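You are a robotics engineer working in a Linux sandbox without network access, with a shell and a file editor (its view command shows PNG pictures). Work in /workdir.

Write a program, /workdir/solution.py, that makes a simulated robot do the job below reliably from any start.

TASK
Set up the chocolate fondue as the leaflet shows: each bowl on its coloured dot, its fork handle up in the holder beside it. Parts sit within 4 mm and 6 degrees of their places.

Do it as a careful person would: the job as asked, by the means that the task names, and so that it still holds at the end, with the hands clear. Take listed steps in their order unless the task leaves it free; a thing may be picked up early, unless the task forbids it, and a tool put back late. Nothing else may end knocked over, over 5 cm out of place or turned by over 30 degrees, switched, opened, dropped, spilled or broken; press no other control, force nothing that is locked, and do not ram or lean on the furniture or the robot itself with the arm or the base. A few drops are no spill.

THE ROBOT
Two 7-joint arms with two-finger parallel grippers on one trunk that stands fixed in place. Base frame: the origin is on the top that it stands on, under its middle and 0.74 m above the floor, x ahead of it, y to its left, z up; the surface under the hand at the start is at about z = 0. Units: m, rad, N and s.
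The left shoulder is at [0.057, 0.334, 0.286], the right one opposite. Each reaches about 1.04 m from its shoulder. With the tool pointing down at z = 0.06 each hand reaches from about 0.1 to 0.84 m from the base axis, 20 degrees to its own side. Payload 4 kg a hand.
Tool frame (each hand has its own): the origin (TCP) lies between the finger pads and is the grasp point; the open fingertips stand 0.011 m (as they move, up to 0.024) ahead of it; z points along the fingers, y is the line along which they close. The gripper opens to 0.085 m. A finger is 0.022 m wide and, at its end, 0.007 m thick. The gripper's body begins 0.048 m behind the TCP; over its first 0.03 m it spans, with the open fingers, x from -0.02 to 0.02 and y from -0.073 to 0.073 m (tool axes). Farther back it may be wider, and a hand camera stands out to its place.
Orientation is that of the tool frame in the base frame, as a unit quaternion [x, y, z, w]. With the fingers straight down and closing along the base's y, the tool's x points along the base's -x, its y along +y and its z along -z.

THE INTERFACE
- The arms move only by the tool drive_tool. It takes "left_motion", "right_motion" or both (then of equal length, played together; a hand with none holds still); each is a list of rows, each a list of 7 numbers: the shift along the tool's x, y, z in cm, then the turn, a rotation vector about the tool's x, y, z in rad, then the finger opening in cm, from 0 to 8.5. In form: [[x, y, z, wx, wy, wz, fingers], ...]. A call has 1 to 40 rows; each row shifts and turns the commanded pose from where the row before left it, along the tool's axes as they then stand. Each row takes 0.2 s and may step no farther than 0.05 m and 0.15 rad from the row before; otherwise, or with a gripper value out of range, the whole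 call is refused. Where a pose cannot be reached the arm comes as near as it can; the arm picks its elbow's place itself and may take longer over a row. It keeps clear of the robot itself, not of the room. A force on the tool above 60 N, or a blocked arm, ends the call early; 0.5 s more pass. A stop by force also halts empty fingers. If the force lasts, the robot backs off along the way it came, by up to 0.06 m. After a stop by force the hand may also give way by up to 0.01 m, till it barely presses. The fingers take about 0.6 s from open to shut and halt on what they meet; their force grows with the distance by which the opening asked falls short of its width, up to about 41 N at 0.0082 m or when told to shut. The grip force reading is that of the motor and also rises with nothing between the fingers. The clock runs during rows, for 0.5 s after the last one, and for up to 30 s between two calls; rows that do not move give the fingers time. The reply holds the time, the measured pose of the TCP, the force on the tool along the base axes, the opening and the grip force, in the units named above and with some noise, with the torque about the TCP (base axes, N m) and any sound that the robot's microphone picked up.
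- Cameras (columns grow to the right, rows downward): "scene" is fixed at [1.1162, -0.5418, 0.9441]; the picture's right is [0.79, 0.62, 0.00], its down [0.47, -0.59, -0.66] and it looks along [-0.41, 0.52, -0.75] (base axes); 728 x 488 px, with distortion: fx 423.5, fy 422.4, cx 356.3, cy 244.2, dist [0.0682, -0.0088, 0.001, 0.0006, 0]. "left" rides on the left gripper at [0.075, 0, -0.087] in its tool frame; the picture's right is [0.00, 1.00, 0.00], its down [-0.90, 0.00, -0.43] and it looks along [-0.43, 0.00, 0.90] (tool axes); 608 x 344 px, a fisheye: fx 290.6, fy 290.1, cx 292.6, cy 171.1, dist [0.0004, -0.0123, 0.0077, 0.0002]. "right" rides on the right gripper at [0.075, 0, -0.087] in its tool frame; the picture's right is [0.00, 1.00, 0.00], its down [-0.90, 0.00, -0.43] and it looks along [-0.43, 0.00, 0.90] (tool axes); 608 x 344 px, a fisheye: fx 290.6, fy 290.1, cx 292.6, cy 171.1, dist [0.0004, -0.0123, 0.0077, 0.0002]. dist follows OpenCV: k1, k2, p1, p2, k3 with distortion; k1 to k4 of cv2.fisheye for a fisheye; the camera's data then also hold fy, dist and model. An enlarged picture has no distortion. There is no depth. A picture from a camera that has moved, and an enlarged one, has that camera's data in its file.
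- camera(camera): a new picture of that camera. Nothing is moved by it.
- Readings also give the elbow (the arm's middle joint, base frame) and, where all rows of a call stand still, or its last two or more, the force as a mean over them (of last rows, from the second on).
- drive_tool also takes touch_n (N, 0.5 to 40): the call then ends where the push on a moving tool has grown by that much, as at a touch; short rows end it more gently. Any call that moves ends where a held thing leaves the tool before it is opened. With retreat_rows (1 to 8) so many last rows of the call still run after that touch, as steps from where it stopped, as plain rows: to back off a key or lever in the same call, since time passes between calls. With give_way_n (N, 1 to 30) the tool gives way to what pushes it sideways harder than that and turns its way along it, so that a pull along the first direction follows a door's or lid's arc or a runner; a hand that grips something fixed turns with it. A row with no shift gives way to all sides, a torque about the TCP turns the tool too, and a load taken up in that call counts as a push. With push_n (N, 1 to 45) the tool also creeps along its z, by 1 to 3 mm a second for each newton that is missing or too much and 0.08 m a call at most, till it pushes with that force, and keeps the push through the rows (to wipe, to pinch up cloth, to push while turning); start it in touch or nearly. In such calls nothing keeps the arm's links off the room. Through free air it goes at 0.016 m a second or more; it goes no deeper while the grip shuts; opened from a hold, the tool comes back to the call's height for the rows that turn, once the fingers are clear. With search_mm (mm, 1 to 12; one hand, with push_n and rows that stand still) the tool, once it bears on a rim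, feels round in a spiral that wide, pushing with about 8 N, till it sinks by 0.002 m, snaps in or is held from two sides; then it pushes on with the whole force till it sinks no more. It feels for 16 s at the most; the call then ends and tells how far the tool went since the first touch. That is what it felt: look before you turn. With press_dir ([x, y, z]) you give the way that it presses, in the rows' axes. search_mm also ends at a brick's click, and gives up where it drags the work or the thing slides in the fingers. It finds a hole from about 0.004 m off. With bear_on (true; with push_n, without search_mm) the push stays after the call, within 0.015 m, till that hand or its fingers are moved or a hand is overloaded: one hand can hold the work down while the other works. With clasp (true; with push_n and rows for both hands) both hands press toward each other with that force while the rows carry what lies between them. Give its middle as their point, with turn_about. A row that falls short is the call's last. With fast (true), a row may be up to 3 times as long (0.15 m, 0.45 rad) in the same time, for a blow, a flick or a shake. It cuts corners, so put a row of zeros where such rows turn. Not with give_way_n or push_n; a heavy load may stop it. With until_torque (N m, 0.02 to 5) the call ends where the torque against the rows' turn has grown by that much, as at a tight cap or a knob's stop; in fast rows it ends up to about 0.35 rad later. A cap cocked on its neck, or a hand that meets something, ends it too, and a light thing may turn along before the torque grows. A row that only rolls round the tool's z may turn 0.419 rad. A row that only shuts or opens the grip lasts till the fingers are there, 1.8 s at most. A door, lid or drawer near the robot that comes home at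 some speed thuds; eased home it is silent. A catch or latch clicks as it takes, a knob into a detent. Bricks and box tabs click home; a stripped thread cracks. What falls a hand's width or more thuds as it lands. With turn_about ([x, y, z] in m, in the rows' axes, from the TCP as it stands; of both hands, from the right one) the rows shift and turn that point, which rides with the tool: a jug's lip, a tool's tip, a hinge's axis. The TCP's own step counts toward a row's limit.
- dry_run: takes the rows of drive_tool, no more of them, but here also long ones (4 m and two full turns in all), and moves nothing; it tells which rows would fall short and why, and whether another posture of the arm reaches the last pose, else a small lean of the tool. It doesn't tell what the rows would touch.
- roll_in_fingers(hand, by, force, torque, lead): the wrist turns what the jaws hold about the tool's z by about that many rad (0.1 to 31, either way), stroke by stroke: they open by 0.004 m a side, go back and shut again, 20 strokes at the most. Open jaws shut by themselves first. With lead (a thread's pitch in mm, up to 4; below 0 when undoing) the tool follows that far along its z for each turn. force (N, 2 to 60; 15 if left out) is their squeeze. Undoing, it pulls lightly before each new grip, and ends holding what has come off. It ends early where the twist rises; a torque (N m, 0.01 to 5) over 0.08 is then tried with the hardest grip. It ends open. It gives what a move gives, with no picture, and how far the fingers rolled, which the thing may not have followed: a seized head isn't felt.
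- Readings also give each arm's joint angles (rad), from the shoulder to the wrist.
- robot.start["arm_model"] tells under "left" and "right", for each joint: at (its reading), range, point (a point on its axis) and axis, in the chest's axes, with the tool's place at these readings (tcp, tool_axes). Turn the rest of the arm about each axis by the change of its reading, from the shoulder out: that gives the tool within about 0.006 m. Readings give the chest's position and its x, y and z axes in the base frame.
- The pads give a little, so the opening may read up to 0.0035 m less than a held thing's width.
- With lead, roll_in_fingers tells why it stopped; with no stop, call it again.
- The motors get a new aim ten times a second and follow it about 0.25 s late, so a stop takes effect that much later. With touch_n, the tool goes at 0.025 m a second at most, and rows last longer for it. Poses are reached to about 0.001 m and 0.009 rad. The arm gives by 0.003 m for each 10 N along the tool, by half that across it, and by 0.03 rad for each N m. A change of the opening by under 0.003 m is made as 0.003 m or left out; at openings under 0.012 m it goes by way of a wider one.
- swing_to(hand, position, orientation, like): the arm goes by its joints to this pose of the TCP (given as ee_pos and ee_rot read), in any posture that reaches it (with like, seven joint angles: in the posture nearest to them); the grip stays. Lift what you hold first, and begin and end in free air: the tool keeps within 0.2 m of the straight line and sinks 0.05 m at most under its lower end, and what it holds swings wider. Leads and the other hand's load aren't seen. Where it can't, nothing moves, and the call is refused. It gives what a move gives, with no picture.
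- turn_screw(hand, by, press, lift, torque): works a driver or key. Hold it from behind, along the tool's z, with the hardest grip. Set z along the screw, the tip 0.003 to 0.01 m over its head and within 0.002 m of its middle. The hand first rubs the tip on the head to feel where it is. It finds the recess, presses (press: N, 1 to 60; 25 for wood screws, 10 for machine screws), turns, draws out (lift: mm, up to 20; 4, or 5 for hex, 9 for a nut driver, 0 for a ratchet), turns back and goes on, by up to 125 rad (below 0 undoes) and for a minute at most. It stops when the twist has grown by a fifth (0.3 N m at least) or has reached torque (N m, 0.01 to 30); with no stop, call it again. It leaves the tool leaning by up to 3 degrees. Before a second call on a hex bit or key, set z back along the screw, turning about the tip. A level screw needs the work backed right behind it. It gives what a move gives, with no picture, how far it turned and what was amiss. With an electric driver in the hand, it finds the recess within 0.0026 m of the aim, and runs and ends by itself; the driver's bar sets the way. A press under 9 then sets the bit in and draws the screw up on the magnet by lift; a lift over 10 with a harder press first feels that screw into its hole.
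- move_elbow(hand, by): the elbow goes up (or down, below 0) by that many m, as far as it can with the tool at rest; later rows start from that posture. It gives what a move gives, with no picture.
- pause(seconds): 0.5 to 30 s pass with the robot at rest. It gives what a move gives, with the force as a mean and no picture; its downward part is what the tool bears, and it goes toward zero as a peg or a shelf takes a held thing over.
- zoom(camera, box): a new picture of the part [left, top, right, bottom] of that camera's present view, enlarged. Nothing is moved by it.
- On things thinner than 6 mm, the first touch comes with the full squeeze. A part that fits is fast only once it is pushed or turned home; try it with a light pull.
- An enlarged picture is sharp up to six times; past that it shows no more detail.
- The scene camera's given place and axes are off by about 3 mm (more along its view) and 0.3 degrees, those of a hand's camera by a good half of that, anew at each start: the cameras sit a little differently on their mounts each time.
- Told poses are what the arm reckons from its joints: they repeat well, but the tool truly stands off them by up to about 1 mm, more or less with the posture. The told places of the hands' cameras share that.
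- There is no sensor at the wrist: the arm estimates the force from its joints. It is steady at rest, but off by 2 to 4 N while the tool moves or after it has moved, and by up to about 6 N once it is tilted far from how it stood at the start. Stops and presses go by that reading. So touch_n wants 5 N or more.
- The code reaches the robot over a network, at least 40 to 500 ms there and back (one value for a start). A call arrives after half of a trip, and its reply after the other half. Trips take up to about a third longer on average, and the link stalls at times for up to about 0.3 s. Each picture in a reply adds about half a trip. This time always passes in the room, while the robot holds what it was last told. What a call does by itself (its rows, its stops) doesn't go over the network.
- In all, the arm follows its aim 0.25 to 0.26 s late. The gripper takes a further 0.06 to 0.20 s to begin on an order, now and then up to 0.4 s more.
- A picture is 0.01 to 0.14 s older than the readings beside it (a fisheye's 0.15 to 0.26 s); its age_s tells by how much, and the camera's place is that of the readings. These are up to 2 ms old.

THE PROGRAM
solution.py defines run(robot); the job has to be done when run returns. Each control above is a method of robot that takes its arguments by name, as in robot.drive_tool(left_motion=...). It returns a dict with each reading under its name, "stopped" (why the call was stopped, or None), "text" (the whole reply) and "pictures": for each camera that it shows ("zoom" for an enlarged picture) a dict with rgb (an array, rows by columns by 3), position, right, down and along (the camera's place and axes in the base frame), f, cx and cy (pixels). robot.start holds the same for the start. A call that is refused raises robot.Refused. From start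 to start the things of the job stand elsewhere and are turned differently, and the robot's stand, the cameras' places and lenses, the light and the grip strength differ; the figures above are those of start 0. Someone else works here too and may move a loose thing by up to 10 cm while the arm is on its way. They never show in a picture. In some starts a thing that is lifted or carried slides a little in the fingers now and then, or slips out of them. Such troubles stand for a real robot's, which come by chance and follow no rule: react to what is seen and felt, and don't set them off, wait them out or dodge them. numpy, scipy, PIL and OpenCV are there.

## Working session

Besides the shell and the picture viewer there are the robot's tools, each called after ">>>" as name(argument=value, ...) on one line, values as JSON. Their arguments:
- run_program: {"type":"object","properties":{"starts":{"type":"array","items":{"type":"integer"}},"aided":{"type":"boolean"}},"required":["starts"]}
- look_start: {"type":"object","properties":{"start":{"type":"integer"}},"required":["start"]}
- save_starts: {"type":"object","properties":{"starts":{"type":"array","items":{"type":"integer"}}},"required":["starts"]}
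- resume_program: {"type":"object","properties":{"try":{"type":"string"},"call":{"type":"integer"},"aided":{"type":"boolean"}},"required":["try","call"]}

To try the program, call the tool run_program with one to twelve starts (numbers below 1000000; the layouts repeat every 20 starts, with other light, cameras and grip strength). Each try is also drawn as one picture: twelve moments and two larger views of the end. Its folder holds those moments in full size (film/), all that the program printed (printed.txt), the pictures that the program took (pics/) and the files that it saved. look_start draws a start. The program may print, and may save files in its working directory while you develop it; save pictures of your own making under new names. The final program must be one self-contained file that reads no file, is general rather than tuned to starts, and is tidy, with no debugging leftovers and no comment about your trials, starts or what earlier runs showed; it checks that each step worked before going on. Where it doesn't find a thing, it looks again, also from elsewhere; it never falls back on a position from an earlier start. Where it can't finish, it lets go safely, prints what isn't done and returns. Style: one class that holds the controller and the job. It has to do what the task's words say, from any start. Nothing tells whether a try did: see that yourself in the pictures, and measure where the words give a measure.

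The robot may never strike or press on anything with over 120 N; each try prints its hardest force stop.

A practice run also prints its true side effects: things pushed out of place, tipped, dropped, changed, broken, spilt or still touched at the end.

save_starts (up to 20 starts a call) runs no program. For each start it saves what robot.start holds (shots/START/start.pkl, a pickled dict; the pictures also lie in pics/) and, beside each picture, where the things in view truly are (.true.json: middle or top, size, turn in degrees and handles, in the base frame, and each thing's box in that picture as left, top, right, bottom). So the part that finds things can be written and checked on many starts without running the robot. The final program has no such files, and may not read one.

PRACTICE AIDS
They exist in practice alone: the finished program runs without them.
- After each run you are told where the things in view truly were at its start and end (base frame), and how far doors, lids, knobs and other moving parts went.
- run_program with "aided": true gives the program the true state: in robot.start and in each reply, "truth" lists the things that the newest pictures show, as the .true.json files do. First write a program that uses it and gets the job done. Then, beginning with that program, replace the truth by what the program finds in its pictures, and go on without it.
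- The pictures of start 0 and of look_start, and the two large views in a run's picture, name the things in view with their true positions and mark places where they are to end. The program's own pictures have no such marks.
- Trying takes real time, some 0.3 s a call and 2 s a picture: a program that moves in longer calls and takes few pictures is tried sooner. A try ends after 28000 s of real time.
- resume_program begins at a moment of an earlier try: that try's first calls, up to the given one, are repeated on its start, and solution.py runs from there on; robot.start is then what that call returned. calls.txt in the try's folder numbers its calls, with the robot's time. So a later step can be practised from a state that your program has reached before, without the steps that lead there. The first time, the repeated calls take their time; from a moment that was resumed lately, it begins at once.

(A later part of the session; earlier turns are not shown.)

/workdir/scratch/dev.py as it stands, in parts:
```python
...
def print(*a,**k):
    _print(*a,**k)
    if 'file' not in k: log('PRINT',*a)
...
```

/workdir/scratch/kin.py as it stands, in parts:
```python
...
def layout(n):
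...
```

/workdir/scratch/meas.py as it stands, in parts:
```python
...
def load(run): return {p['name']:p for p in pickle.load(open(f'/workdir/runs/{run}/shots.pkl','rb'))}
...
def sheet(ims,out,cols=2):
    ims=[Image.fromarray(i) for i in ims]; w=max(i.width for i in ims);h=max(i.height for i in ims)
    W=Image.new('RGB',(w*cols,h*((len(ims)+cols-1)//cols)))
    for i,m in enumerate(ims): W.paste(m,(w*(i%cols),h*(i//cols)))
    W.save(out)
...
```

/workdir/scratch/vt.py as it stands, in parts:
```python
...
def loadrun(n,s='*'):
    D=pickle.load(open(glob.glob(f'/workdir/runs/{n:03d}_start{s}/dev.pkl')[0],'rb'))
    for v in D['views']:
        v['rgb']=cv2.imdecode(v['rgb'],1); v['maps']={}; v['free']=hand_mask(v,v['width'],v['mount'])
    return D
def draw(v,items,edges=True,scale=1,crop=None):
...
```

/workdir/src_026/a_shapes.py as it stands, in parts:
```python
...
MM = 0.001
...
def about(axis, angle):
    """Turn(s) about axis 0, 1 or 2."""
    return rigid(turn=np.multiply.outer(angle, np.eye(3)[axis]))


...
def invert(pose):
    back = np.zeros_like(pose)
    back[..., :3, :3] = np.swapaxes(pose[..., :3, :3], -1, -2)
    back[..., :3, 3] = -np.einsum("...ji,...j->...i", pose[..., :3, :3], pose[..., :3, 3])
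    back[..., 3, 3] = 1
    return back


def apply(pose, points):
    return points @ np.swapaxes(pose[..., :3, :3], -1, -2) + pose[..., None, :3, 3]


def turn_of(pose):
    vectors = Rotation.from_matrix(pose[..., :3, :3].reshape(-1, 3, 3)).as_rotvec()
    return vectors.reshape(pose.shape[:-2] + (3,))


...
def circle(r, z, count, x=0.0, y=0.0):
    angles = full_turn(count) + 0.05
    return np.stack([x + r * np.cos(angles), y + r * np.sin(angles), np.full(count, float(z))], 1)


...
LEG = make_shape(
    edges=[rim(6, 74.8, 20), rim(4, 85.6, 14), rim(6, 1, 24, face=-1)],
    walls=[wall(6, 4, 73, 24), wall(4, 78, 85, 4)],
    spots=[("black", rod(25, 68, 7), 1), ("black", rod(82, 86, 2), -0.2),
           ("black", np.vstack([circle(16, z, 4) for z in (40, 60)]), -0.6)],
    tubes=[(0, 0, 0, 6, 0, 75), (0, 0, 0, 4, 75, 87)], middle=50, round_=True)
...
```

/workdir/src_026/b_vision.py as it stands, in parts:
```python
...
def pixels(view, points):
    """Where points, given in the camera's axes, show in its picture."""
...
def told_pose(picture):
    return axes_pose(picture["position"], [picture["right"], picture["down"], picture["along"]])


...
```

```bash
cd /workdir && python3 - <<'E'
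from PIL import Image
import json
ims=[Image.open(f'shots/{n}/pics/000_scene.png') for n in (23,28,43,48)]
W,H=ims[0].size; o=Image.new('RGB',(2*W,2*H))
for i,m in enumerate(ims): o.paste(m,(i%2*W,i//2*H))
o.save('scratch/a.png')
import pickle
for n in (23,28,43,48):
    s=pickle.load(open(f'shots/{n}/start.pkl','rb')); print(n,s['left_ee_pos'],s['right_ee_pos'],s['pictures']['scene']['position'],s['pictures']['scene']['along'],s['chest position'],s['chest axes'])
    seen={}
    for c in ('scene','left','right'):
        for t in json.load(open(f'shots/{n}/pics/000_{c}.true.json'))['things']:
            if not any(k in t['name'] for k in ('leg','bowl','fondue fork')): seen[t['name']]=t
    for t in seen.values(): print('   ',t['name'],t.get('centre'),t.get('size'),t.get('yaw'))
E
```

```text
23 [0.3759, 0.6824, 0.2738] [0.4997, -0.3354, 0.245] [1.225  0.1337 0.7828] [-0.7289  0.0147 -0.6844] [-0.0, 0.0001, 0.2856] [[1.0, 0.0, 0.0], [0.0, 1.0, 0.0], [0.0, 0.0, 1.0]]
    fondue board [0.403, 0.078, 0.032] [0.3, 0.19, 0.063] 45.0
    pink tealight [0.138, -0.204, 0.013] [0.038, 0.038, 0.016] 83.0
    pot ring [0.235, -0.111, 0.01] [0.112, 0.112, 0.009] 46.0
    fondue pot [0.214, -0.283, 0.036] [0.094, 0.093, 0.061] -152.0
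    pot tray [0.225, -0.174, 0.013] [0.27, 0.225, 0.025] 47.0
28 [0.4651, 0.2817, 0.3204] [0.4995, -0.3352, 0.2448] [1.1008 0.2908 0.83  ] [-0.5894 -0.2905 -0.7538] [0.0001, 0.0001, 0.2858] [[1.0, 0.0, 0.0], [0.0, 1.0, 0.0], [0.0, 0.0, 1.0]]
    fondue board [0.398, 0.09, 0.032] [0.3, 0.19, 0.063] 46.0
    pink tealight [0.158, -0.191, 0.013] [0.038, 0.038, 0.016] -154.0
    pot ring [0.255, -0.133, 0.01] [0.112, 0.112, 0.009] 46.0
    fondue pot [0.223, -0.281, 0.036] [0.094, 0.093, 0.061] 46.0
    fondue set leaflet [0.253, 0.276, 0.133] [0.42, 0.193, 0.265] 42.0
43 [0.3977, 0.2313, 0.3487] [0.4991, -0.3348, 0.2441] [1.1299 0.4754 0.662 ] [-0.6504 -0.4505 -0.6116] [0.0, 0.0001, 0.2859] [[1.0, 0.0, 0.0], [0.0, 1.0, 0.0], [0.0, 0.0, 1.0]]
    fondue board [0.403, 0.078, 0.032] [0.3, 0.19, 0.063] 45.0
    pink tealight [0.138, -0.204, 0.013] [0.038, 0.038, 0.016] 83.0
    pot ring [0.235, -0.111, 0.01] [0.112, 0.112, 0.009] 46.0
    fondue pot [0.214, -0.283, 0.036] [0.094, 0.093, 0.061] -152.0
    fondue set leaflet [0.219, 0.246, 0.133] [0.42, 0.193, 0.265] 48.0
48 [0.4141, 0.1986, 0.344] [0.499, -0.3355, 0.2443] [1.5246 0.2044 1.504 ] [-0.5817 -0.145  -0.8004] [-0.0, -0.0001, 0.2858] [[1.0, 0.0, 0.0], [0.0, 1.0, 0.0], [0.0, 0.0, 1.0]]
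    fondue board [0.398, 0.09, 0.032] [0.3, 0.19, 0.063] 46.0
    pink tealight [0.158, -0.191, 0.013] [0.038, 0.038, 0.016] -154.0
    pot ring [0.255, -0.133, 0.01] [0.112, 0.112, 0.009] 46.0
    fondue pot [0.223, -0.281, 0.036] [0.094, 0.093, 0.061] 46.0
    fondue set leaflet [0.253, 0.279, 0.133] [0.42, 0.193, 0.265] 41.0
```

View /workdir/scratch/a.png

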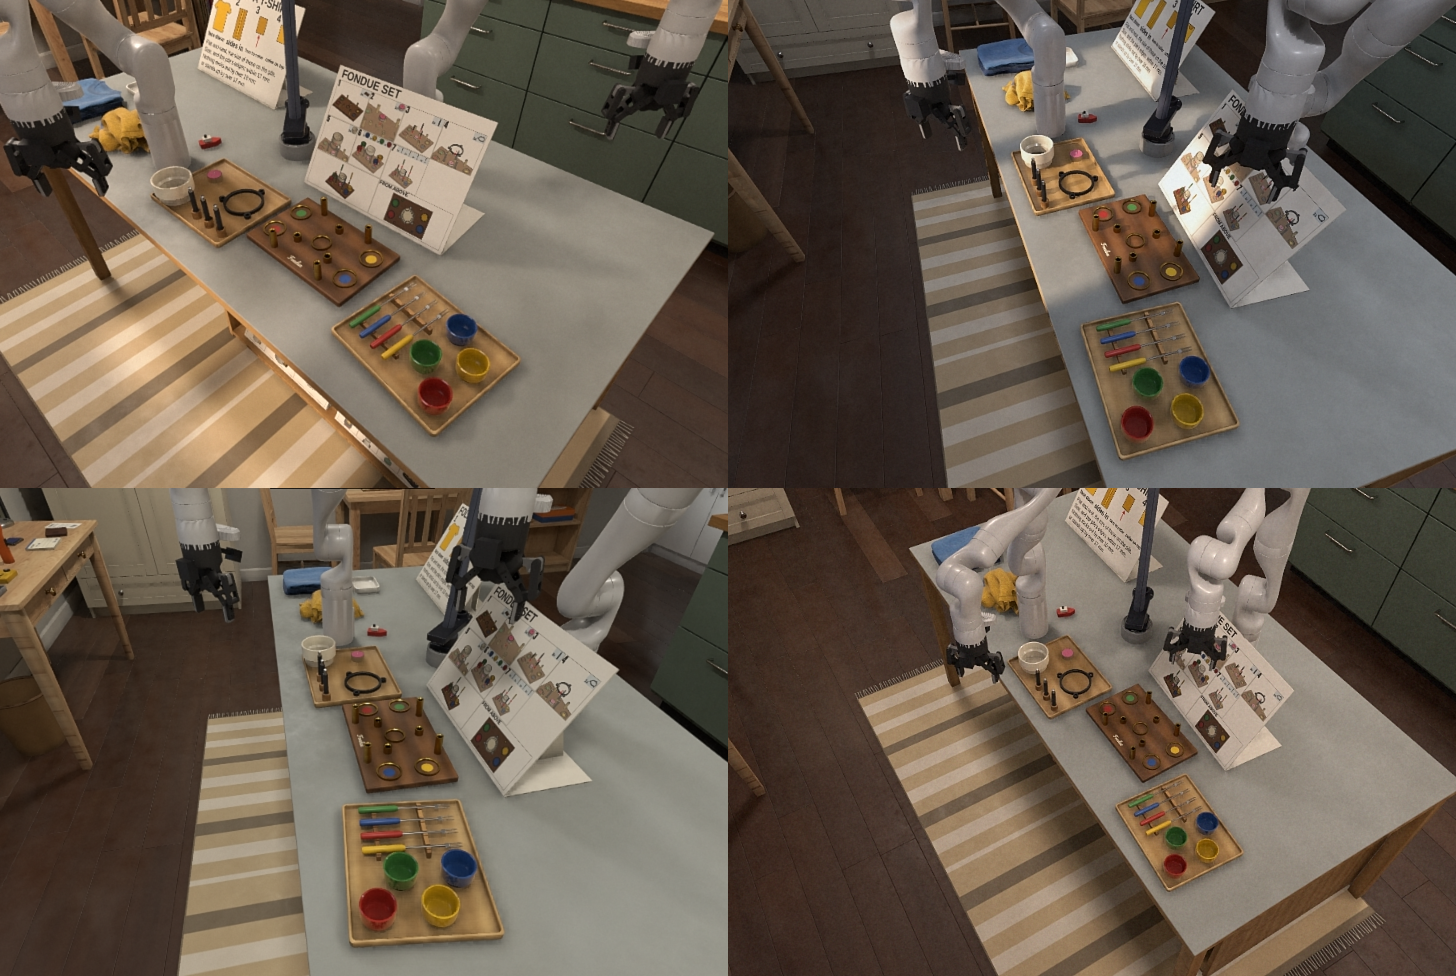

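```bash
cd /workdir && awk '/INSTALL leg 2/{n++} n>=1' runs/027_start23/log.txt | head -120 | cut -c1-190
```

```text
 163.5 #63 INSTALL leg 2
 163.5 #63 TAKE leg 2
 163.5 #63    elbow right [0.91, 0.94, -0.2, 0.84, 0.16, 1.66, -0.01]
 163.5 #63  plan right leg 2 0.015 3.5 0.4s (np.int64(15), np.int64(1))
 168.3 #64    drive r 11  [333.0, -174.0, 146.0] err [1.2, 0.6, 1.1] 0.005 w85.3 F [0.0, -1.1, -0.2] 
 168.3 #65   m99 leg 2 [22] e0.55 p0.99 s0.99 d [0.8, -1.2, 0.1] [-0.1, -0.2, -0.0] 
 168.3 #65   m100 leg 3 [22] e0.30 p0.02 s0.99 d [4.4, -2.9, -0.2] [-0.0, -0.0, 0.0] 
 171.0 #66    drive r 6  [373.0, -140.0, 213.0] err [-1.0, 0.1, 0.2] 0.008 w85.3 F [0.1, -0.9, -0.1] 
 175.1 #68    drive r 14  [311.0, -116.0, 213.0] err [0.6, 0.1, -0.4] 0.009 w85.3 F [0.1, -1.0, -0.5] 
 175.1 #69   m101 pot tray [23, 24] e0.70 p0.74 s0.86 d [-4.3, -0.4, -1.6] [0.4, 0.5, -1.7] 
 175.1 #69   m102 pot tray [23, 24] e0.28 p0.74 s0.63 d [1.3, -3.8, -0.1] [-0.2, -0.1, 0.5] 
 175.1 #69   m103 pot tray [23, 24] e0.40 p0.81 s0.68 d [0.8, 0.8, -3.0] [-0.1, 0.2, -0.0] 
 175.1 #69   m104 pot tray [23, 24] e0.31 p0.79 s0.69 d [2.2, -0.7, 0.6] [-0.4, 0.4, 0.6] 
 175.1 #69  spot pot tray True 1.1s [225.1, -173.0, -1.9]
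 175.1 #69   m105 leg 3 [23, 24] e0.00 p0.00 s0.00 d [-0.0, 0.0, -0.0] [-0.0, -0.0, 0.0] 
 175.1 #69   m106 leg 3 [23, 24] e0.00 p0.00 s0.00 d [-0.0, 0.0, -0.0] [-0.0, -0.0, 0.0] 
 175.1 #69   m107 leg 3 [23, 24] e0.73 p0.66 s0.81 d [0.8, 0.8, 1.0] [0.1, 0.2, 0.0] 
 175.1 #69   m108 leg 3 [23, 24] e0.30 p0.31 s0.99 d [6.3, 5.3, -6.4] [-0.2, -0.4, -0.0] 
 175.1 #69   m109 leg 3 [23, 24] e0.44 p0.06 s0.99 d [-6.1, -2.5, 4.3] [-0.1, 0.2, 0.0] 
 175.1 #69   m110 leg 3 [23, 24] e0.42 p0.46 s0.99 d [-1.1, 1.0, 0.9] [-0.0, 0.2, 0.0] 
 175.1 #69   m111 leg 3 [23, 24] e0.41 p0.23 s0.99 d [-0.0, -0.3, 0.3] [-0.6, -0.5, -0.0] 
 175.1 #69   m112 leg 3 [23, 24] e0.50 p0.68 s0.94 d [3.4, 2.3, -5.2] [-0.6, 0.3, 0.0] 
 175.1 #69   m113 leg 3 [23, 24] e0.37 p0.08 s0.99 d [-5.9, 1.3, -2.8] [1.0, 1.6, 0.0] 
 175.1 #69   m114 leg 3 [23, 24] e0.31 p0.16 s0.81 d [-1.0, -0.3, -1.6] [-0.3, 0.4, 0.1] 
 175.1 #69   m115 leg 3 [23, 24] e0.36 p0.93 s0.99 d [-0.9, 0.1, -1.1] [-0.1, 0.0, -0.3] 
 175.1 #69   m116 leg 3 [23, 24] e0.34 p0.28 s0.74 d [0.2, 0.3, -1.2] [0.0, -0.0, 0.2] 
 175.1 #69   m117 leg 3 [23, 24] e0.37 p0.88 s0.99 d [-0.8, 0.2, -0.8] [0.0, -0.0, -0.3] 
 175.1 #69   m118 leg 3 [23, 24] e0.28 p0.37 s0.94 d [-3.1, -3.4, 3.4] [0.3, -0.3, -1.1] 
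 175.1 #69   m119 leg 3 [23, 24] e0.28 p0.35 s0.99 d [-1.9, -0.6, 6.0] [0.0, -0.0, -1.1] 
 175.1 #69   m120 leg 3 [23, 24] e0.37 p0.22 s0.99 d [1.5, 1.3, -3.5] [0.1, -0.1, 0.1] 
 175.1 #69   m121 leg 3 [23, 24] e0.24 p0.59 s0.99 d [-0.1, -0.0, -0.5] [0.2, 0.1, 0.3] 
 175.1 #69  spot leg 3 True 3.6s [289.0, -218.0, 3.7]
 175.1 #69    elbow right [0.62, 0.33, -0.38, 1.86, 0.35, 1.22, 0.58]
 175.1 #69  plan right leg 2 0.015 3.5 0.4s (np.int64(16), np.int64(1))
 183.6 #70    drive r 11  [330.0, -173.0, 145.0] err [0.4, 0.3, -0.2] 0.005 w85.3 F [0.1, -0.7, 0.8] 
 183.6 #71   m122 leg 2 [25] e0.72 p0.99 s0.83 d [0.1, -0.3, -0.1] [-0.1, -0.2, -0.0] 
 183.6 #71   m123 leg 3 [25] e0.65 p0.88 s0.78 d [0.3, -0.9, 0.0] [-0.0, -0.0, 0.0] 
 185.6 #72    drive r 1  [330.0, -173.0, 145.0] err [0.1, 0.4, -0.1] 0.002 w25.7 F [0.0, -0.6, 0.6] 
 187.2 #73    drive r 4  [325.0, -180.0, 105.0] err [-0.7, -0.4, -0.5] 0.009 w25.7 F [0.7, -0.8, -1.3] 
 189.4 #74    drive r 7 {'touch_n': 9} [324.0, -181.0, 89.0] err [0.4, 0.6, 1.0] 0.005 w25.7 F [1.3, -0.3, 0.4] 
 191.4 #75    drive r 6 {'touch_n': 9} [322.0, -184.0, 76.0] err [-0.6, -0.2, 0.4] 0.005 w25.7 F [0.7, -0.6, -0.9] 
 192.6 #76    drive r 1  [323.0, -184.0, 76.0] err [0.2, 0.0, -0.5] 0.004 w11.6 F [0.2, -0.7, -1.4] 
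 194.8 #77    drive r 7  [323.0, -184.0, 131.0] err [0.5, 0.0, 0.2] 0.002 w11.6 F [0.1, -1.2, -1.2] 
 194.8 #77 PUT right leg 2
 198.0 #78    drive r 12  [391.0, 27.0, 134.0] err [0.5, -0.0, -1.5] 0.006 w11.6 F [1.0, -1.6, 0.7] 
 198.0 #79   m124 leg 2 [26] e0.71 p0.81 s0.62 d [0.9, 0.9, 1.5] [1.2, -0.9, -0.0] 
 198.0 #79   m125 leg 2 [26] e0.75 p0.92 s0.35 d [3.2, 5.1, 8.6] [10.0, -5.9, -0.0] 
 198.0 #79   m126 leg 2 [26] e0.78 p0.92 s0.35 d [0.0, -0.0, -0.1] [0.1, -0.1, -0.0] 
 198.0 #79   m127 board [26] e0.87 p0.25 s0.36 d [0.2, -0.5, 0.2] [-0.0, -0.0, -0.0] 
 201.2 #80    drive r 6  [394.0, 33.0, 127.0] err [0.2, 0.2, -0.1] 0.004 w11.6 F [0.4, -0.3, -0.6] 
 201.2 #81   m128 leg 2 [27] e0.58 p0.87 s0.44 d [0.0, -0.0, 0.1] [0.1, -0.1, -0.0] 
 201.2 #81   m129 leg 2 [27] e0.62 p0.86 s0.47 d [-0.9, -1.5, -2.2] [2.4, -1.6, -0.0] 
 201.2 #81   m130 board [27] e0.86 p0.25 s0.37 d [-0.1, 0.1, -0.5] [0.0, -0.0, 0.0] 
 204.5 #82    drive r 7 {'touch_n': 8} [394.0, 33.0, 112.0] err [0.9, 0.1, -0.3] 0.002 w11.6 F [1.0, 0.0, -0.8] 
 206.2 #83    drive r 4 {'touch_n': 8} [394.0, 33.0, 107.0] err [0.2, 0.0, -0.0] 0.002 w11.6 F [1.5, -0.5, 0.5] 
 207.8 #84    drive r 4 {'touch_n': 8} [393.0, 33.0, 103.0] err [-0.3, 0.2, 0.5] 0.002 w11.6 F [-0.1, -1.1, 0.0] 
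 209.4 #85    stopped: stopped in row 4 (right hand): the force on the tool changed by as much as was asked; the commanded pose now l
 209.4 #85    drive r 11 {'touch_n': 8} [394.0, 33.0, 103.0] err [0.3, 0.5, 25.0] 0.002 w11.6 F [1.1, -1.6, 1.3] 
 211.0 #86    drive r 4  [393.0, 33.0, 118.0] err [-1.1, 0.0, -0.2] 0.002 w11.6 F [1.0, -2.1, -1.9] 
 211.0 #87   m131 leg 2 [28] e0.65 p0.71 s0.35 d [0.3, 0.3, 1.4] [0.7, -0.4, 0.0] 
 211.0 #87   m132 leg 2 [28] e0.72 p0.72 s0.35 d [-0.1, -0.4, 0.2] [2.2, -1.6, -0.0] 
 211.0 #87   m133 leg 2 [28] e0.70 p0.73 s0.36 d [-0.0, -0.0, -0.0] [0.1, -0.1, -0.0] 
 211.0 #87   m134 board [28] e0.86 p0.25 s0.37 d [-0.0, -0.3, -0.2] [0.0, 0.0, 0.0] 
 214.1 #88    drive r 6 {'touch_n': 10} [396.0, 35.0, 112.0] err [0.7, -0.3, -0.1] 0.010 w11.6 F [0.9, -1.5, -0.1] 
 215.7 #89    drive r 4 {'touch_n': 10} [395.0, 35.0, 106.0] err [-0.1, -0.2, -0.1] 0.005 w11.6 F [2.1, -0.7, -0.5] 
 217.4 #90    drive r 4 {'touch_n': 10} [396.0, 35.0, 102.0] err [0.4, 0.3, 0.2] 0.011 w11.6 F [0.1, 0.7, 0.3] 
 219.1 #91    stopped: stopped in row 5 (right hand): the force on the tool changed by as much as was asked; the commanded pose now l
 219.1 #91    drive r 11 {'touch_n': 10} [396.0, 36.0, 102.0] err [0.7, 0.9, 24.9] 0.011 w11.6 F [0.2, 0.2, 0.6] 
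 220.7 #92    drive r 4  [395.0, 35.0, 118.0] err [-0.8, -1.4, 0.2] 0.011 w11.6 F [0.3, 0.0, -1.6] 
 220.7 #93   m135 leg 2 [29] e0.70 p0.60 s0.37 d [-0.2, -0.4, 0.2] [-0.0, 0.0, 0.0] 
 220.7 #93   m136 leg 2 [29] e0.64 p0.74 s0.47 d [-1.4, -2.7, -2.4] [-0.6, 0.2, 0.0] 
 220.7 #93   m137 board [29] e0.84 p0.26 s0.37 d [-0.0, 0.1, 0.3] [-0.0, 0.0, 0.0] 
 223.4 #94    drive r 4 {'touch_n': 12} [395.0, 36.0, 111.0] err [-0.5, 0.8, -0.8] 0.001 w11.6 F [0.7, 0.5, -1.5] 
 225.0 #95    drive r 4 {'touch_n': 12} [396.0, 35.0, 106.0] err [0.6, -0.2, 0.3] 0.001 w11.6 F [0.4, -0.3, 0.3] 
 226.6 #96    drive r 4 {'touch_n': 12} [396.0, 35.0, 102.0] err [-0.0, -0.6, -0.0] 0.001 w11.6 F [0.9, 1.2, 0.3] 
 228.4 #97    stopped: stopped in row 5 (right hand): the force on the tool changed by as much as was asked; the commanded pose now l
 228.4 #97    drive r 11 {'touch_n': 12} [396.0, 36.0, 102.0] err [0.5, 0.3, 24.8] 0.002 w11.6 F [0.6, 0.4, 0.3] 
 230.1 #98    drive r 4  [395.0, 35.0, 118.0] err [-0.6, -1.1, -0.2] 0.000 w11.6 F [0.8, 0.3, -1.0] 
 230.1 #99   m138 leg 2 [30] e0.61 p0.69 s0.37 d [-0.6, -1.2, 0.3] [-0.6, 0.3, -0.0] 
 230.1 #99   m139 leg 2 [30] e0.64 p0.72 s0.43 d [-1.8, -2.9, -1.4] [-0.3, 0.1, -0.1] 
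 230.1 #99   m140 board [30] e0.85 p0.26 s0.37 d [-0.0, -0.0, -0.2] [0.0, -0.0, 0.0] 
 232.8 #100    drive r 4 {'touch_n': 14} [396.0, 36.0, 111.0] err [0.5, 0.2, -0.7] 0.006 w11.6 F [1.3, -0.7, -0.8] 
 234.5 #101    drive r 4 {'touch_n': 14} [395.0, 36.0, 107.0] err [-0.2, 0.2, 1.0] 0.004 w11.6 F [0.8, 0.3, -0.5] 
 236.1 #102    drive r 4 {'touch_n': 14} [396.0, 36.0, 104.0] err [0.6, 0.6, 1.8] 0.006 w11.6 F [0.9, -1.3, 5.4] 
 238.1 #103    stopped: stopped in row 6 (right hand): the force on the tool changed by as much as was asked; the commanded pose now l
 238.1 #103    drive r 11 {'touch_n': 14} [398.0, 39.0, 102.0] err [1.9, 2.9, 25.1] 0.005 w11.6 F [0.9, 0.3, 0.8] 
 239.7 #104    drive r 4  [397.0, 39.0, 118.0] err [-0.3, -0.1, -0.4] 0.002 w11.6 F [1.0, -2.0, -2.2] 
 239.7 #105   m141 leg 2 [31] e0.79 p0.62 s0.35 d [-0.3, -0.6, 0.5] [0.0, 0.1, 0.0] 
 239.7 #105   m142 board [31] e0.84 p0.25 s0.38 d [0.1, 0.0, -0.2] [0.0, 0.0, -0.0] 
 242.5 #106    drive r 5 {'touch_n': 16} [396.0, 37.0, 112.0] err [-0.0, 0.4, 0.4] 0.005 w11.6 F [-0.1, -1.0, -0.1] 
 244.2 #107    drive r 4 {'touch_n': 16} [396.0, 36.0, 106.0] err [0.5, 0.0, 0.3] 0.005 w11.6 F [0.1, 0.0, 0.5] 
 245.8 #108    drive r 4 {'touch_n': 16} [396.0, 36.0, 103.0] err [0.3, 0.1, 2.1] 0.007 w11.6 F [0.0, -1.1, 3.6] 
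 247.8 #109    stopped: stopped in row 6 (right hand): the force on the tool changed by as much as was asked; the commanded pose now l
 247.8 #109    drive r 11 {'touch_n': 16} [398.0, 40.0, 102.0] err [2.5, 4.1, 25.3] 0.003 w11.6 F [0.9, -1.5, -2.4] 
 249.4 #110    drive r 4  [398.0, 40.0, 117.0] err [-0.2, -0.3, -0.3] 0.000 w11.6 F [0.2, -0.4, -0.3] 
 249.4 #111   m143 leg 2 [32] e0.63 p0.48 s0.25 d [-2.1, -3.9, 2.9] [-1.6, 0.9, 0.0] 
 249.4 #111   m144 leg 2 [32] e0.77 p0.45 s0.39 d [-4.3, -7.4, -0.8] [-1.9, 1.2, 0.0] 
 249.4 #111   m145 leg 2 [32] e0.77 p0.44 s0.38 d [0.2, 0.3, 0.5] [0.3, -0.1, 0.0] 
 249.4 #111   m146 board [32] e0.86 p0.27 s0.39 d [0.1, 0.0, 0.0] [-0.0, 0.0, 0.0] 
 252.3 #112    drive r 4 {'touch_n': 18} [399.0, 41.0, 112.0] err [-0.2, -0.1, 0.2] 0.008 w11.6 F [0.2, -0.7, -1.2] 
 253.9 #113    drive r 4 {'touch_n': 18} [399.0, 41.0, 106.0] err [0.2, -0.3, -0.1] 0.005 w11.6 F [1.1, -1.0, -0.9] 
 255.5 #114    drive r 4 {'touch_n': 18} [399.0, 42.0, 102.0] err [-0.1, 0.1, -0.2] 0.007 w11.6 F [-1.2, -0.7, -1.0] 
 257.9 #115    stopped: stopped in row 8 (right hand): the force on the tool changed by as much as was asked; the commanded pose now l
 257.9 #115    drive r 11 {'touch_n': 18} [401.0, 45.0, 96.0] err [1.8, 3.6, 19.1] 0.008 w11.6 F [0.9, 0.6, 0.3] 
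 259.5 #116    drive r 4  [400.0, 45.0, 119.0] err [-0.8, 0.1, 0.6] 0.003 w11.6 F [-0.2, -0.9, -2.5] 
 259.5 #117   m147 leg 2 [33] e0.67 p0.58 s0.36 d [0.2, -0.6, 1.7] [-0.1, -0.2, 0.1] 
 259.5 #117   m148 leg 2 [33] e0.69 p0.52 s0.38 d [0.2, -0.6, 1.9] [-0.1, -0.1, 0.2] 
 259.5 #117   m149 board [33] e0.85 p0.25 s0.37 d [0.1, 0.1, -0.1] [-0.0, -0.0, -0.0] 
 262.5 #118    drive r 5 {'touch_n': 20} [400.0, 41.0, 110.0] err [1.1, -0.4, -0.6] 0.008 w11.6 F [1.2, -0.5, -1.4] 
 264.1 #119    drive r 4 {'touch_n': 20} [399.0, 42.0, 104.0] err [-0.4, -0.1, -0.1] 0.007 w11.6 F [-0.5, -0.5, -1.0] 
 265.7 #120    drive r 4 {'touch_n': 20} [399.0, 42.0, 101.0] err [-0.0, 0.5, 0.1] 0.004 w11.6 F [0.6, 0.6, -1.1] 
 268.3 #121    stopped: stopped in row 9 (right hand): the force on the tool changed by as much as was asked; the commanded pose now l
 268.3 #121    drive r 11 {'touch_n': 20} [401.0, 46.0, 96.0] err [2.3, 4.5, 20.4] 0.003 w11.6 F [0.5, -0.4, -0.4] 
 269.9 #122    drive r 4  [401.0, 46.0, 116.0] err [-0.3, -0.6, -0.2] 0.003 w11.6 F [0.5, -0.3, -0.8] 
 269.9 #123   m150 leg 2 [34] e0.66 p0.49 s0.35 d [-0.4, -1.1, 1.7] [-0.4, 0.1, 0.0] 
 269.9 #123   m151 leg 2 [34] e0.65 p0.47 s0.37 d [-0.2, -0.9, 1.9] [-0.5, -0.2, -0.1] 
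 269.9 #123   m152 board [34] e0.87 p0.25 s0.35 d [-0.4, -0.3, 0.1] [-0.0, -0.0, -0.0] 
 272.9 #124    drive r 5 {'touch_n': 22} [400.0, 42.0, 108.0] err [0.6, 0.1, -0.4] 0.005 w11.6 F [2.0, -0.1, -0.6] 
 274.4 #125    drive r 4 {'touch_n': 22} [398.0, 41.0, 103.0] err [-0.5, -0.4, -0.1] 0.007 w11.6 F [1.5, -1.0, 0.3] 
 276.0 #126    drive r 4 {'touch_n': 22} [399.0, 43.0, 99.0] err [-0.2, 1.0, 0.4] 0.004 w11.6 F [0.5, -0.7, -0.8] 
```

```bash
cd /workdir && for s in 100 122 144 165; do echo == $s; grep -h "placed .*fork\|RIGHT_FORK\|real\|SET_DOWN\|FIND" runs/027_start$s/log.txt | cut -c1-100; done; grep real runs/027_start2*/log.txt
```

```text
== 100
   0.0 #0 FIND board
 588.3 #276  placed green fork False 9.2mm 7.8deg 
 599.6 #278  placed green fork False 9.1mm 7.9deg 
 599.6 #278  placed green fork False 9.1mm 7.9deg 
 599.6 #278 RIGHT_FORK green fork
 640.8 #294  placed green fork False 4.4mm 1.8deg 
 652.3 #296  placed green fork False 4.1mm 1.8deg 
 652.3 #296  placed green fork False 4.1mm 1.8deg 
 652.3 #296 RIGHT_FORK green fork
 685.8 #309  placed green fork False 9.0mm 7.9deg 
 699.5 #312  placed green fork False 9.0mm 7.9deg 
 699.5 #312  placed green fork False 9.0mm 7.9deg 
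 699.5 #312 RIGHT_FORK green fork
 725.8 #325  placed green fork True 2.6mm 0.6deg 
 806.5 #357  placed red fork True 2.9mm 1.2deg 
 886.9 #390  placed yellow fork True 3.0mm 1.0deg 
 971.7 #423  placed blue fork True 2.7mm 1.6deg 
 993.4 #429 real 1083.4817233085632 cpu 111.212857476
== 122
   0.0 #0 FIND board
 524.8 #272  placed red fork False 4.0mm 2.3deg 
 532.8 #274  placed red fork False 3.9mm 2.4deg 
 532.8 #274  placed red fork False 3.9mm 2.4deg 
 532.8 #274 RIGHT_FORK red fork
 568.5 #288  placed red fork True 2.9mm 0.9deg 
 637.4 #320  placed green fork True 3.6mm 1.3deg 
 714.8 #353  placed blue fork True 3.7mm 2.3deg 
 791.7 #385  placed yellow fork True 3.1mm 0.9deg 
 811.0 #391 real 914.5631656646729 cpu 93.717161999
== 144
   0.0 #0 FIND board
 579.2 #272  placed red fork True 3.2mm 1.4deg 
 676.0 #311  placed green fork False 5.9mm 4.2deg 
 689.6 #314  placed green fork False 5.9mm 4.2deg 
 689.6 #314  placed green fork False 5.9mm 4.2deg 
 689.6 #314 RIGHT_FORK green fork
 729.3 #329  placed green fork False 4.4mm 2.0deg 
 737.6 #331  placed green fork False 4.3mm 2.0deg 
 737.6 #331  placed green fork False 4.3mm 2.0deg 
 737.6 #331 RIGHT_FORK green fork
 767.6 #344  placed green fork True 2.5mm 0.9deg 
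 857.0 #378  placed blue fork False 4.0mm 1.7deg 
 865.6 #380  placed blue fork False 4.1mm 1.8deg 
 865.6 #380  placed blue fork False 4.1mm 1.8deg 
 865.6 #380 RIGHT_FORK blue fork
 909.8 #396  placed blue fork True 2.9mm 0.6deg 
 982.0 #425  placed yellow fork True 3.2mm 1.6deg 
1007.7 #433 real 1114.0652303695679 cpu 110.201049612
== 165
   0.0 #0 FIND board
 605.0 #269  placed red fork True 2.7mm 0.8deg 
 698.8 #304  placed green fork True 3.8mm 1.9deg 
 788.8 #337  placed blue fork True 3.2mm 1.4deg 
 872.1 #370  placed yellow fork True 2.3mm 0.2deg 
 893.0 #376 real 971.3340923786163 cpu 86.499601324
runs/027_start23/log.txt:1201.1 #500 real 1359.3811433315277 cpu 204.139485342
runs/027_start28/log.txt:1514.1 #631 real 1710.0870563983917 cpu 339.680764928
```

```bash
cd /workdir && cat scratch/vt.py
```

```text
import sys,time,pickle,glob; sys.path.insert(0,'/workdir/scratch')
from meas import sheet
exec(''.join(open(f'/workdir/src/{n}.py').read() for n in ['a_shapes','b_vision','c_body','d_parts','e_job']))
def loadrun(n,s='*'):
    D=pickle.load(open(glob.glob(f'/workdir/runs/{n:03d}_start{s}/dev.pkl')[0],'rb'))
    for v in D['views']:
        v['rgb']=cv2.imdecode(v['rgb'],1); v['maps']={}; v['free']=hand_mask(v,v['width'],v['mount'])
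    return D
def draw(v,items,edges=True,scale=1,crop=None):
    im=v['rgb'].copy(); im[~v['free']]=im[~v['free']]//2+np.array([0,0,70],'u1')
    if scale!=1: im=cv2.resize(im,None,fx=scale,fy=scale,interpolation=cv2.INTER_AREA if scale<1 else cv2.INTER_CUBIC)
    if edges:
        d=(edges_of(v)[0].data[:,:2]+.5)*scale-.5; d=np.clip(np.rint(d).astype(int),0,np.array(im.shape[1::-1])-1); im[d[:,1],d[:,0]]=(255,255,255)
    for sh,pose in items:
        _,u,a,s,f=outline(sh,v,(invert(v['pose'])@pose)[None])
        for q in u[0][f[0]]:
            if abs(q).max()<3000: cv2.circle(im,tuple(np.rint((q+.5)*scale-.5).astype(int)),1,(255,0,255),-1)
    if crop: im=im[int(crop[1]*scale):int(crop[3]*scale),int(crop[0]*scale):int(crop[2]*scale)]
    return im
def show(n,r,frame=np.eye(4)):
    P=invert(frame)@r['pose']; print(n,np.round(P[:3,3]*1000,2),np.round(np.degrees(turn_of(P)),2),'e%.2f p%.2f s%.2f'%(r['edge'],r['paint'],r['shown']))
def mshow(D,ids,out='/workdir/scratch/a.png',cols=3,edges=False,scale=1):
    ims=[]
    for i in ids:
        m=D['meas'][i]
        for k in m['views']: ims.append(draw(D['views'][k],[(SHAPES[m['name']],m['result']['pose'])],edges,scale))
    sheet(ims,out,min(cols,len(ims)))
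def ortho(v,frame,z,half,s):
    g=np.arange(-half,half,s); X=np.stack(np.broadcast_arrays(g[:,None],g[None,:],z),-1).reshape(-1,3)
    u=pixels(v,apply(invert(v['pose'])@frame,X)).reshape(len(g),len(g),2).astype('f4')
    im=cv2.remap(v['rgb'],u[...,0],u[...,1],cv2.INTER_CUBIC)
    for k in np.arange(-.2,.21,.02):
        x=int(round((k+half)/s))
        if 0<=x<len(g): col=(255,0,0) if abs(k)<1e-6 else (0,255,255) if abs(round(k*100))==10 else (0,120,255); im[::5,x]=col; im[x,::5]=col
    return im
def dims(pairs,build,A,B,top=5,sig=.5):
    """pairs: (view,pose); build(a,b)->shape rows"""
    S=np.zeros((len(A),len(B)))
    for i,a in enumerate(A):
        for j,b in enumerate(B):
            rows=build(a,b); sh=make_shape(edges=[rows] if rows.shape[1]==12 else [np.zeros((0,12))],walls=[rows] if rows.shape[1]==5 else [],spots=[],tubes=[(0,0,0,1,0,1)])
            tot=n=0
            for v,p in pairs:
                _,u,ang,sc,f=outline(sh,v,(invert(v['pose'])@p)[None]); ok=cells(v,u)[2]&f
                if not ok.any(): continue
                t=edges_of(v)[0]; q=t.data[t.query(edge_key(u[ok],ang[ok]))[1]]; nrm=np.stack([np.cos(ang[ok]),np.sin(ang[ok])],-1)
                off=((q[:,:2]-u[ok])*nrm).sum(1); good=(length(q[:,:2]-u[ok])<2.5)&(length(q[:,2:]-edge_key(u[ok],ang[ok])[:,2:])<2.5)
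                tot+=(np.exp(-.5*(off/sig)**2)*good).sum(); n+=ok.sum()
            S[i,j]=tot/max(n,1)
    from scipy.ndimage import maximum_filter
    m=(S==maximum_filter(S,5)); idx=np.argwhere(m); idx=idx[np.argsort(-S[m])][:top]
    return [(round(float(A[i]),2),round(float(B[j]),2),round(S[i,j],2)) for i,j in idx]
```

```bash
cd /workdir/scratch && cat > t3.py <<'E'
from vt import *
D=loadrun(27,23)
V=D['views'];M=D['meas']
sheet([V[22]['rgb'],draw(V[26],[(LEG,M[124]['result']['pose'])],False),draw(V[26],[(LEG,M[126]['result']['pose'])],False),V[26]['rgb'],V[27]['rgb'],draw(V[26],[],True)],'/workdir/scratch/a.png',3)
E
python3 t3.py; grep -n "leg 3\|leg 2\|leg 1" ../runs/027_start23/log.txt | head -30 | cut -c1-150
```

```text
92:  79.7 #29   m55 leg 1 [10, 11] e0.64 p0.89 s0.99 d [0.1, 0.9, 0.2] [0.7, 0.0, 0.0] 
93:  79.7 #29   m56 leg 1 [10, 11] e0.34 p0.58 s0.99 d [-3.5, -1.5, 6.3] [-0.1, -0.0, -0.0] 
94:  79.7 #29   m57 leg 1 [10, 11] e0.17 p0.34 s0.99 d [-2.1, -1.6, -3.5] [-0.3, 0.1, 0.0] 
95:  79.7 #29   m58 leg 1 [10, 11] e0.22 p0.21 s0.99 d [1.3, 0.4, -2.1] [-0.4, -0.8, 0.0] 
96:  79.7 #29  spot leg 1 True 0.8s [356.4, -149.5, 5.0]
97:  79.7 #29   m59 leg 2 [10, 11] e0.34 p0.58 s0.99 d [-3.5, -1.5, 6.3] [-0.1, -0.0, -0.0] 
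98:  79.7 #29   m60 leg 2 [10, 11] e0.17 p0.34 s0.99 d [-2.1, -1.6, -3.5] [-0.3, 0.1, 0.0] 
99:  79.7 #29   m61 leg 2 [10, 11] e0.22 p0.21 s0.99 d [1.3, 0.4, -2.1] [-0.4, -0.8, 0.0] 
100:  79.7 #29   m62 leg 2 [10, 11] e0.62 p0.54 s0.99 d [-0.8, 0.8, -1.6] [0.5, 0.4, -0.0] 
101:  79.7 #29   m63 leg 2 [10, 11] e0.55 p0.76 s0.77 d [6.3, -11.7, -8.2] [0.6, 0.4, 0.0] 
102:  79.7 #29   m64 leg 2 [10, 11] e0.58 p0.49 s0.99 d [1.4, -0.9, -13.8] [0.9, 0.5, 0.0] 
103:  79.7 #29  spot leg 2 True 1.1s [322.8, -182.8, 2.9]
104:  79.7 #29   m65 leg 3 [10, 11] e0.34 p0.58 s0.99 d [-3.5, -1.5, 6.3] [-0.1, -0.0, -0.0] 
105:  79.7 #29   m66 leg 3 [10, 11] e0.17 p0.34 s0.99 d [-2.1, -1.6, -3.5] [-0.3, 0.1, 0.0] 
106:  79.7 #29   m67 leg 3 [10, 11] e0.22 p0.21 s0.99 d [1.3, 0.4, -2.1] [-0.4, -0.8, 0.0] 
107:  79.7 #29   m68 leg 3 [10, 11] e0.55 p0.76 s0.77 d [6.3, -11.7, -8.2] [0.6, 0.4, 0.0] 
108:  79.7 #29   m69 leg 3 [10, 11] e0.50 p0.38 s0.47 d [1.9, -1.1, -14.0] [1.0, 0.4, 0.0] 
109:  79.7 #29  spot leg 3 True 1.0s [349.8, -145.7, -3.1]
220: 115.7 #42 INSTALL leg 1
221: 115.7 #42 TAKE leg 1
223: 115.7 #42  plan right leg 1 0.015 3.5 0.4s (np.int64(11), np.int64(0))
225: 127.4 #44   m91 leg 1 [18] e0.68 p0.80 s0.96 d [-1.2, 0.1, -0.0] [-0.2, 0.0, 0.0] 
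226: 127.4 #44   m92 leg 2 [18] e0.61 p0.75 s0.99 d [-1.7, -0.8, 0.1] [-0.1, -0.0, 0.0] 
227: 127.4 #44   m93 leg 3 [18] e0.73 p0.74 s0.44 d [0.7, -2.0, -0.2] [-0.0, 0.0, 0.0] 
234: 139.2 #50 PUT right leg 1
236: 142.6 #52   m94 leg 1 [19] e0.73 p0.61 s0.68 d [0.3, -0.2, -0.6] [-0.2, -0.5, -0.0] 
237: 142.6 #52   m95 leg 1 [19] e0.73 p0.58 s0.69 d [0.1, -0.2, -1.3] [-0.3, -0.8, -0.0] 
246: 155.5 #58 CHECK right leg 1
251: 163.5 #63   m98 leg 1 [20, 21] e0.79 p0.54 s0.92 d [-0.2, 0.1, 1.1] [0.0, 0.1, 0.0] 
252: 163.5 #63  placed leg 1 True 0.4mm 0.1deg 
```

View /workdir/scratch/a.png

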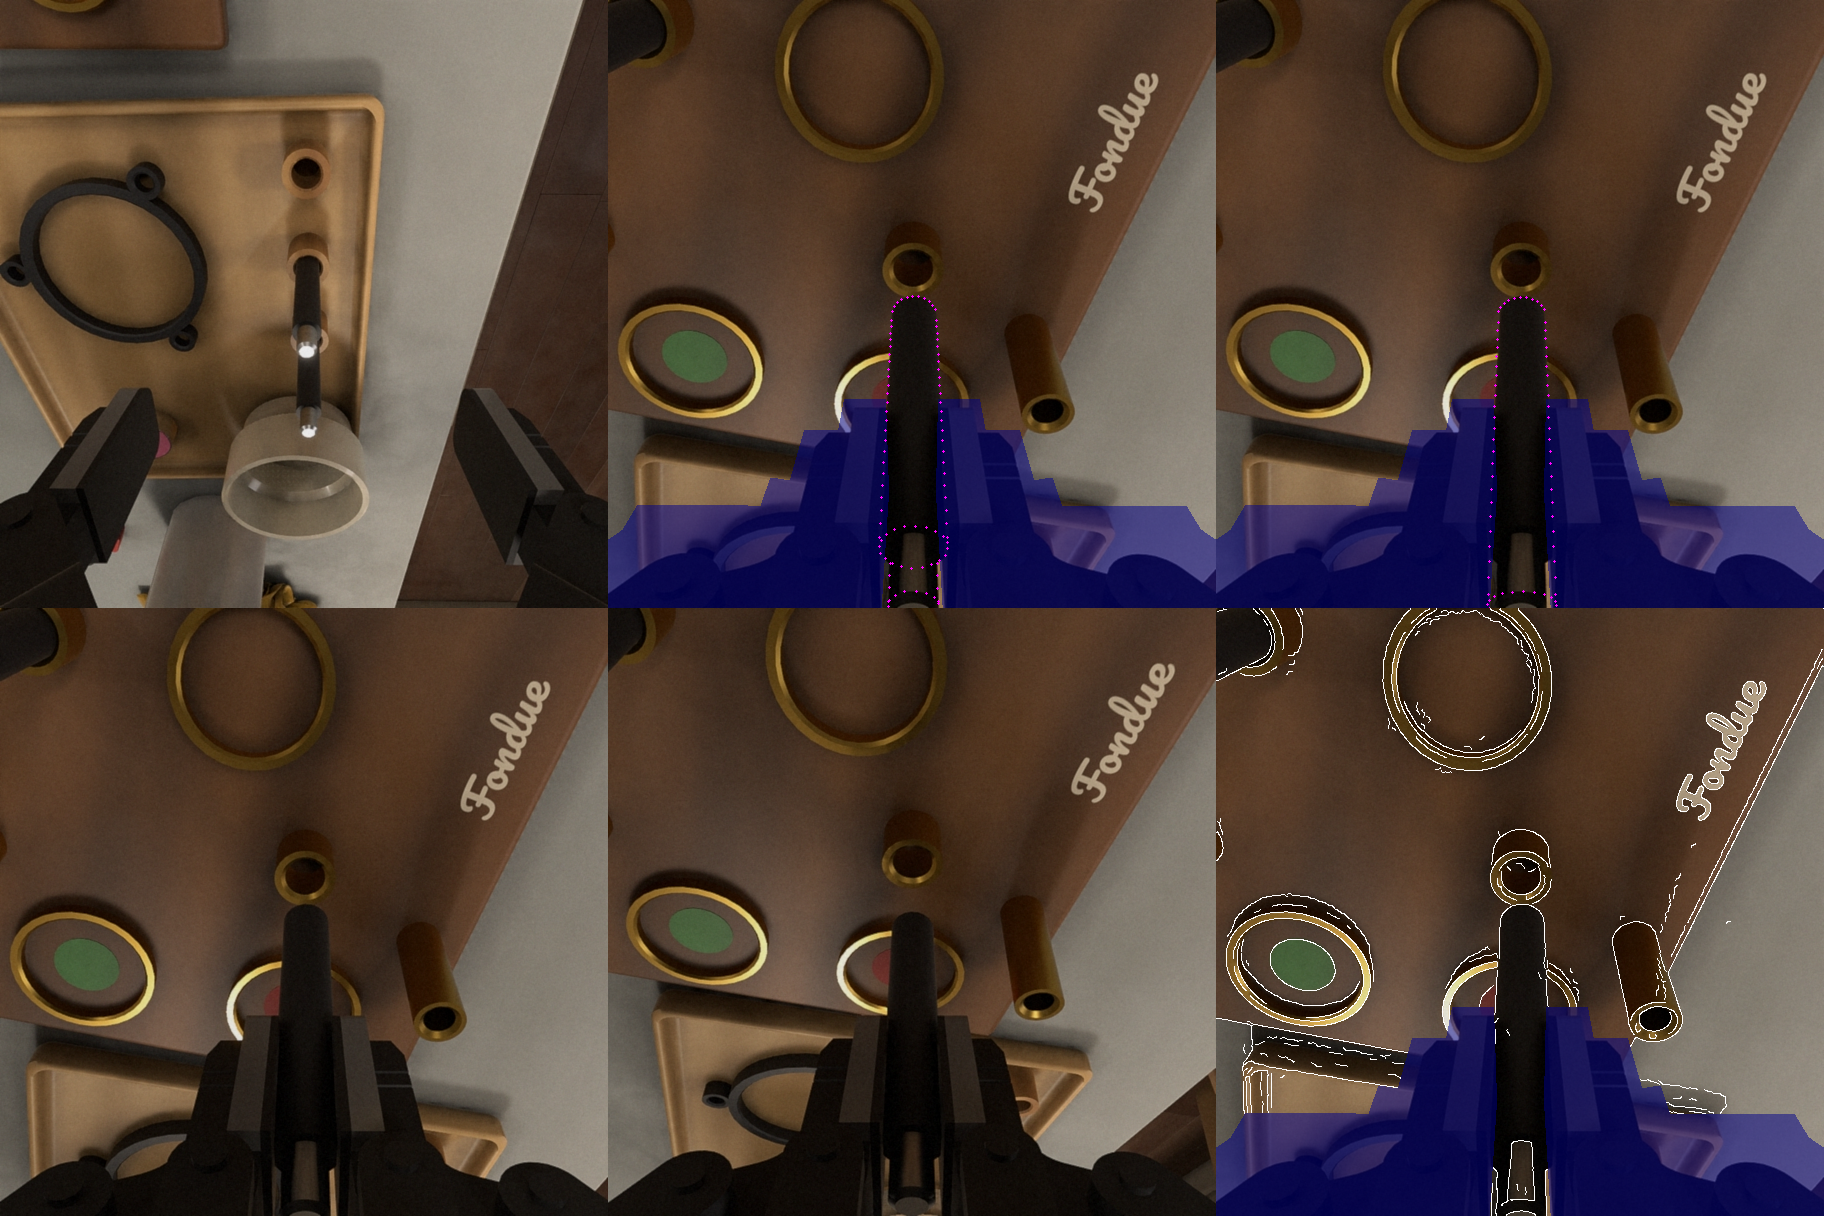

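```bash
cd /workdir/scratch && cat > t3.py <<'E'
from vt import *
import json,os
ims=[]
for n in (23,28,48,43,0,1):
    s=pickle.load(open(f'/workdir/shots/{n}/start.pkl','rb')); v=s['pictures']['scene']; P=invert(told_pose(v)); k=3
    im=cv2.resize(v['rgb'],None,fx=k,fy=k,interpolation=cv2.INTER_CUBIC)
    for x,y,r,zs in ((0,0,50,(0,50,100,150,300,500,700,900)),(57,-334,50,(0,150))):
        for z in zs:
            for q in pixels(v,apply(P,circle(r,z,24,x,y)*MM)): cv2.circle(im,tuple(np.rint((q+.5)*k).astype(int)),1,(255,0,255),-1)
    c=(pixels(v,apply(P,np.array([[0,-.05,.2]])))[0]*k).astype(int); c=np.clip(c,300,np.array(im.shape[1::-1])-300)
    ims.append(im[c[1]-300:c[1]+300,c[0]-300:c[0]+300])
sheet(ims,'/workdir/scratch/a.png',3)
print(s['arm_model']['right']['point'],s['arm_model']['right']['range'])
from kin import layout
for n in sorted(map(int,os.listdir('/workdir/shots'))):
    try: L=layout(n)
    except Exception as e: print(n,e); continue
    b=L['board']; b=b if b[0,0]>0 else b@about(2,np.pi); B=invert(b); out=[]
    for c in ('scene','left','right'):
        for t in json.load(open(f'/workdir/shots/{n}/pics/000_{c}.true.json'))['things']:
            if not any(k in t['name'] for k in ('leg','bowl','fork','board','tea','pot')): out.append((t['name'][-8:],*np.round(apply(B,np.array([t['centre']]))[0,:2],2).tolist(),round(t['yaw']-90-np.degrees(turn_of(b)[2]))))
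    print(n,round(np.degrees(turn_of(b)[2])),[ (*np.round((B@L[k])[:2,3],2).tolist(),round(np.degrees(turn_of(B@L[k])[2]))) for k in ('pot tray','fork tray')],set(out))
E
python3 t3.py
```

```text
[[0.06, -0.33, -0.1283], [0.0593, -0.3353, 0.0], [0.1254, -0.3506, 0.1993], [0.1887, -0.3545, 0.4], [0.3479, -0.2242, 0.3656], [0.4305, -0.1605, 0.3475], [0.4307, -0.1602, 0.18]] [[-3.05433, 3.05433], [-2.19911, 2.19911], [-3.05433, 3.05433], [0.03491, 2.53073], [-3.05433, 3.05433], [-2.04204, 2.04204], [-3.05433, 3.05433]]
0 4 [(0.1, -0.32, -2), (0.13, 0.33, -12)] {(' leaflet', -0.26, -0.04, -1)}
1 0 [(0.1, -0.31, 2), (0.08, 0.35, -2)] {(' leaflet', -0.28, -0.05, 0)}
2 -2 [(0.1, -0.31, -1), (0.06, 0.33, 5)] {(' leaflet', -0.24, -0.02, -4)}
4 -5 [(0.14, -0.32, 9), (0.08, 0.34, 11)] {(' leaflet', -0.24, -0.12, 2)}
5 -4 [(0.09, -0.31, 1), (0.07, 0.35, 2)] set()
6 -4 [(0.07, -0.32, 15), (0.07, 0.34, 10)] set()
7 2 [(0.03, -0.34, 11), (0.06, 0.34, -11)] set()
9 2 [(0.07, -0.32, 3), (0.03, 0.34, -5)] {(' leaflet', -0.28, -0.09, -4)}
10 -1 [(0.05, -0.31, 4), (0.05, 0.35, 18)] set()
11 -1 [(0.09, -0.32, -1), (0.08, 0.35, -3)] {(' leaflet', -0.27, -0.01, 12)}
12 0 [(0.08, -0.3, -1), (0.02, 0.35, -1)] set()
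13 0 [(0.06, -0.3, 0), (0.0, 0.33, -9)] {(' leaflet', -0.28, -0.08, 1)}
14 0 [(0.1, -0.31, -3), (0.1, 0.34, -7)] set()
15 0 [(0.08, -0.32, 13), (0.02, 0.35, -4)] {(' leaflet', -0.28, -0.05, 9)}
16 1 [(0.03, -0.31, 0), (0.08, 0.36, -7)] set()
17 -1 [(0.1, -0.31, 0), (0.06, 0.34, 0)] {(' leaflet', -0.24, -0.07, 10)}
18 0 [(0.01, -0.32, -4), (0.05, 0.35, 12)] {(' leaflet', -0.26, 0.09, 10)}
19 -8 [(0.11, -0.32, 17), (-0.03, 0.35, -1)] {(' leaflet', -0.23, -0.11, 6)}
23 -45 [(0.05, -0.3, 1), (0.05, 0.33, -6)] set()
28 -44 [(0.09, -0.31, 0), (0.1, 0.31, -4)] {(' leaflet', -0.23, 0.03, -4)}
43 -45 [(0.05, -0.3, 1), (0.05, 0.33, -6)] {(' leaflet', -0.25, -0.01, 3)}
48 -44 [(0.09, -0.31, 0), (0.1, 0.31, -4)] {(' leaflet', -0.24, 0.04, -5)}
```

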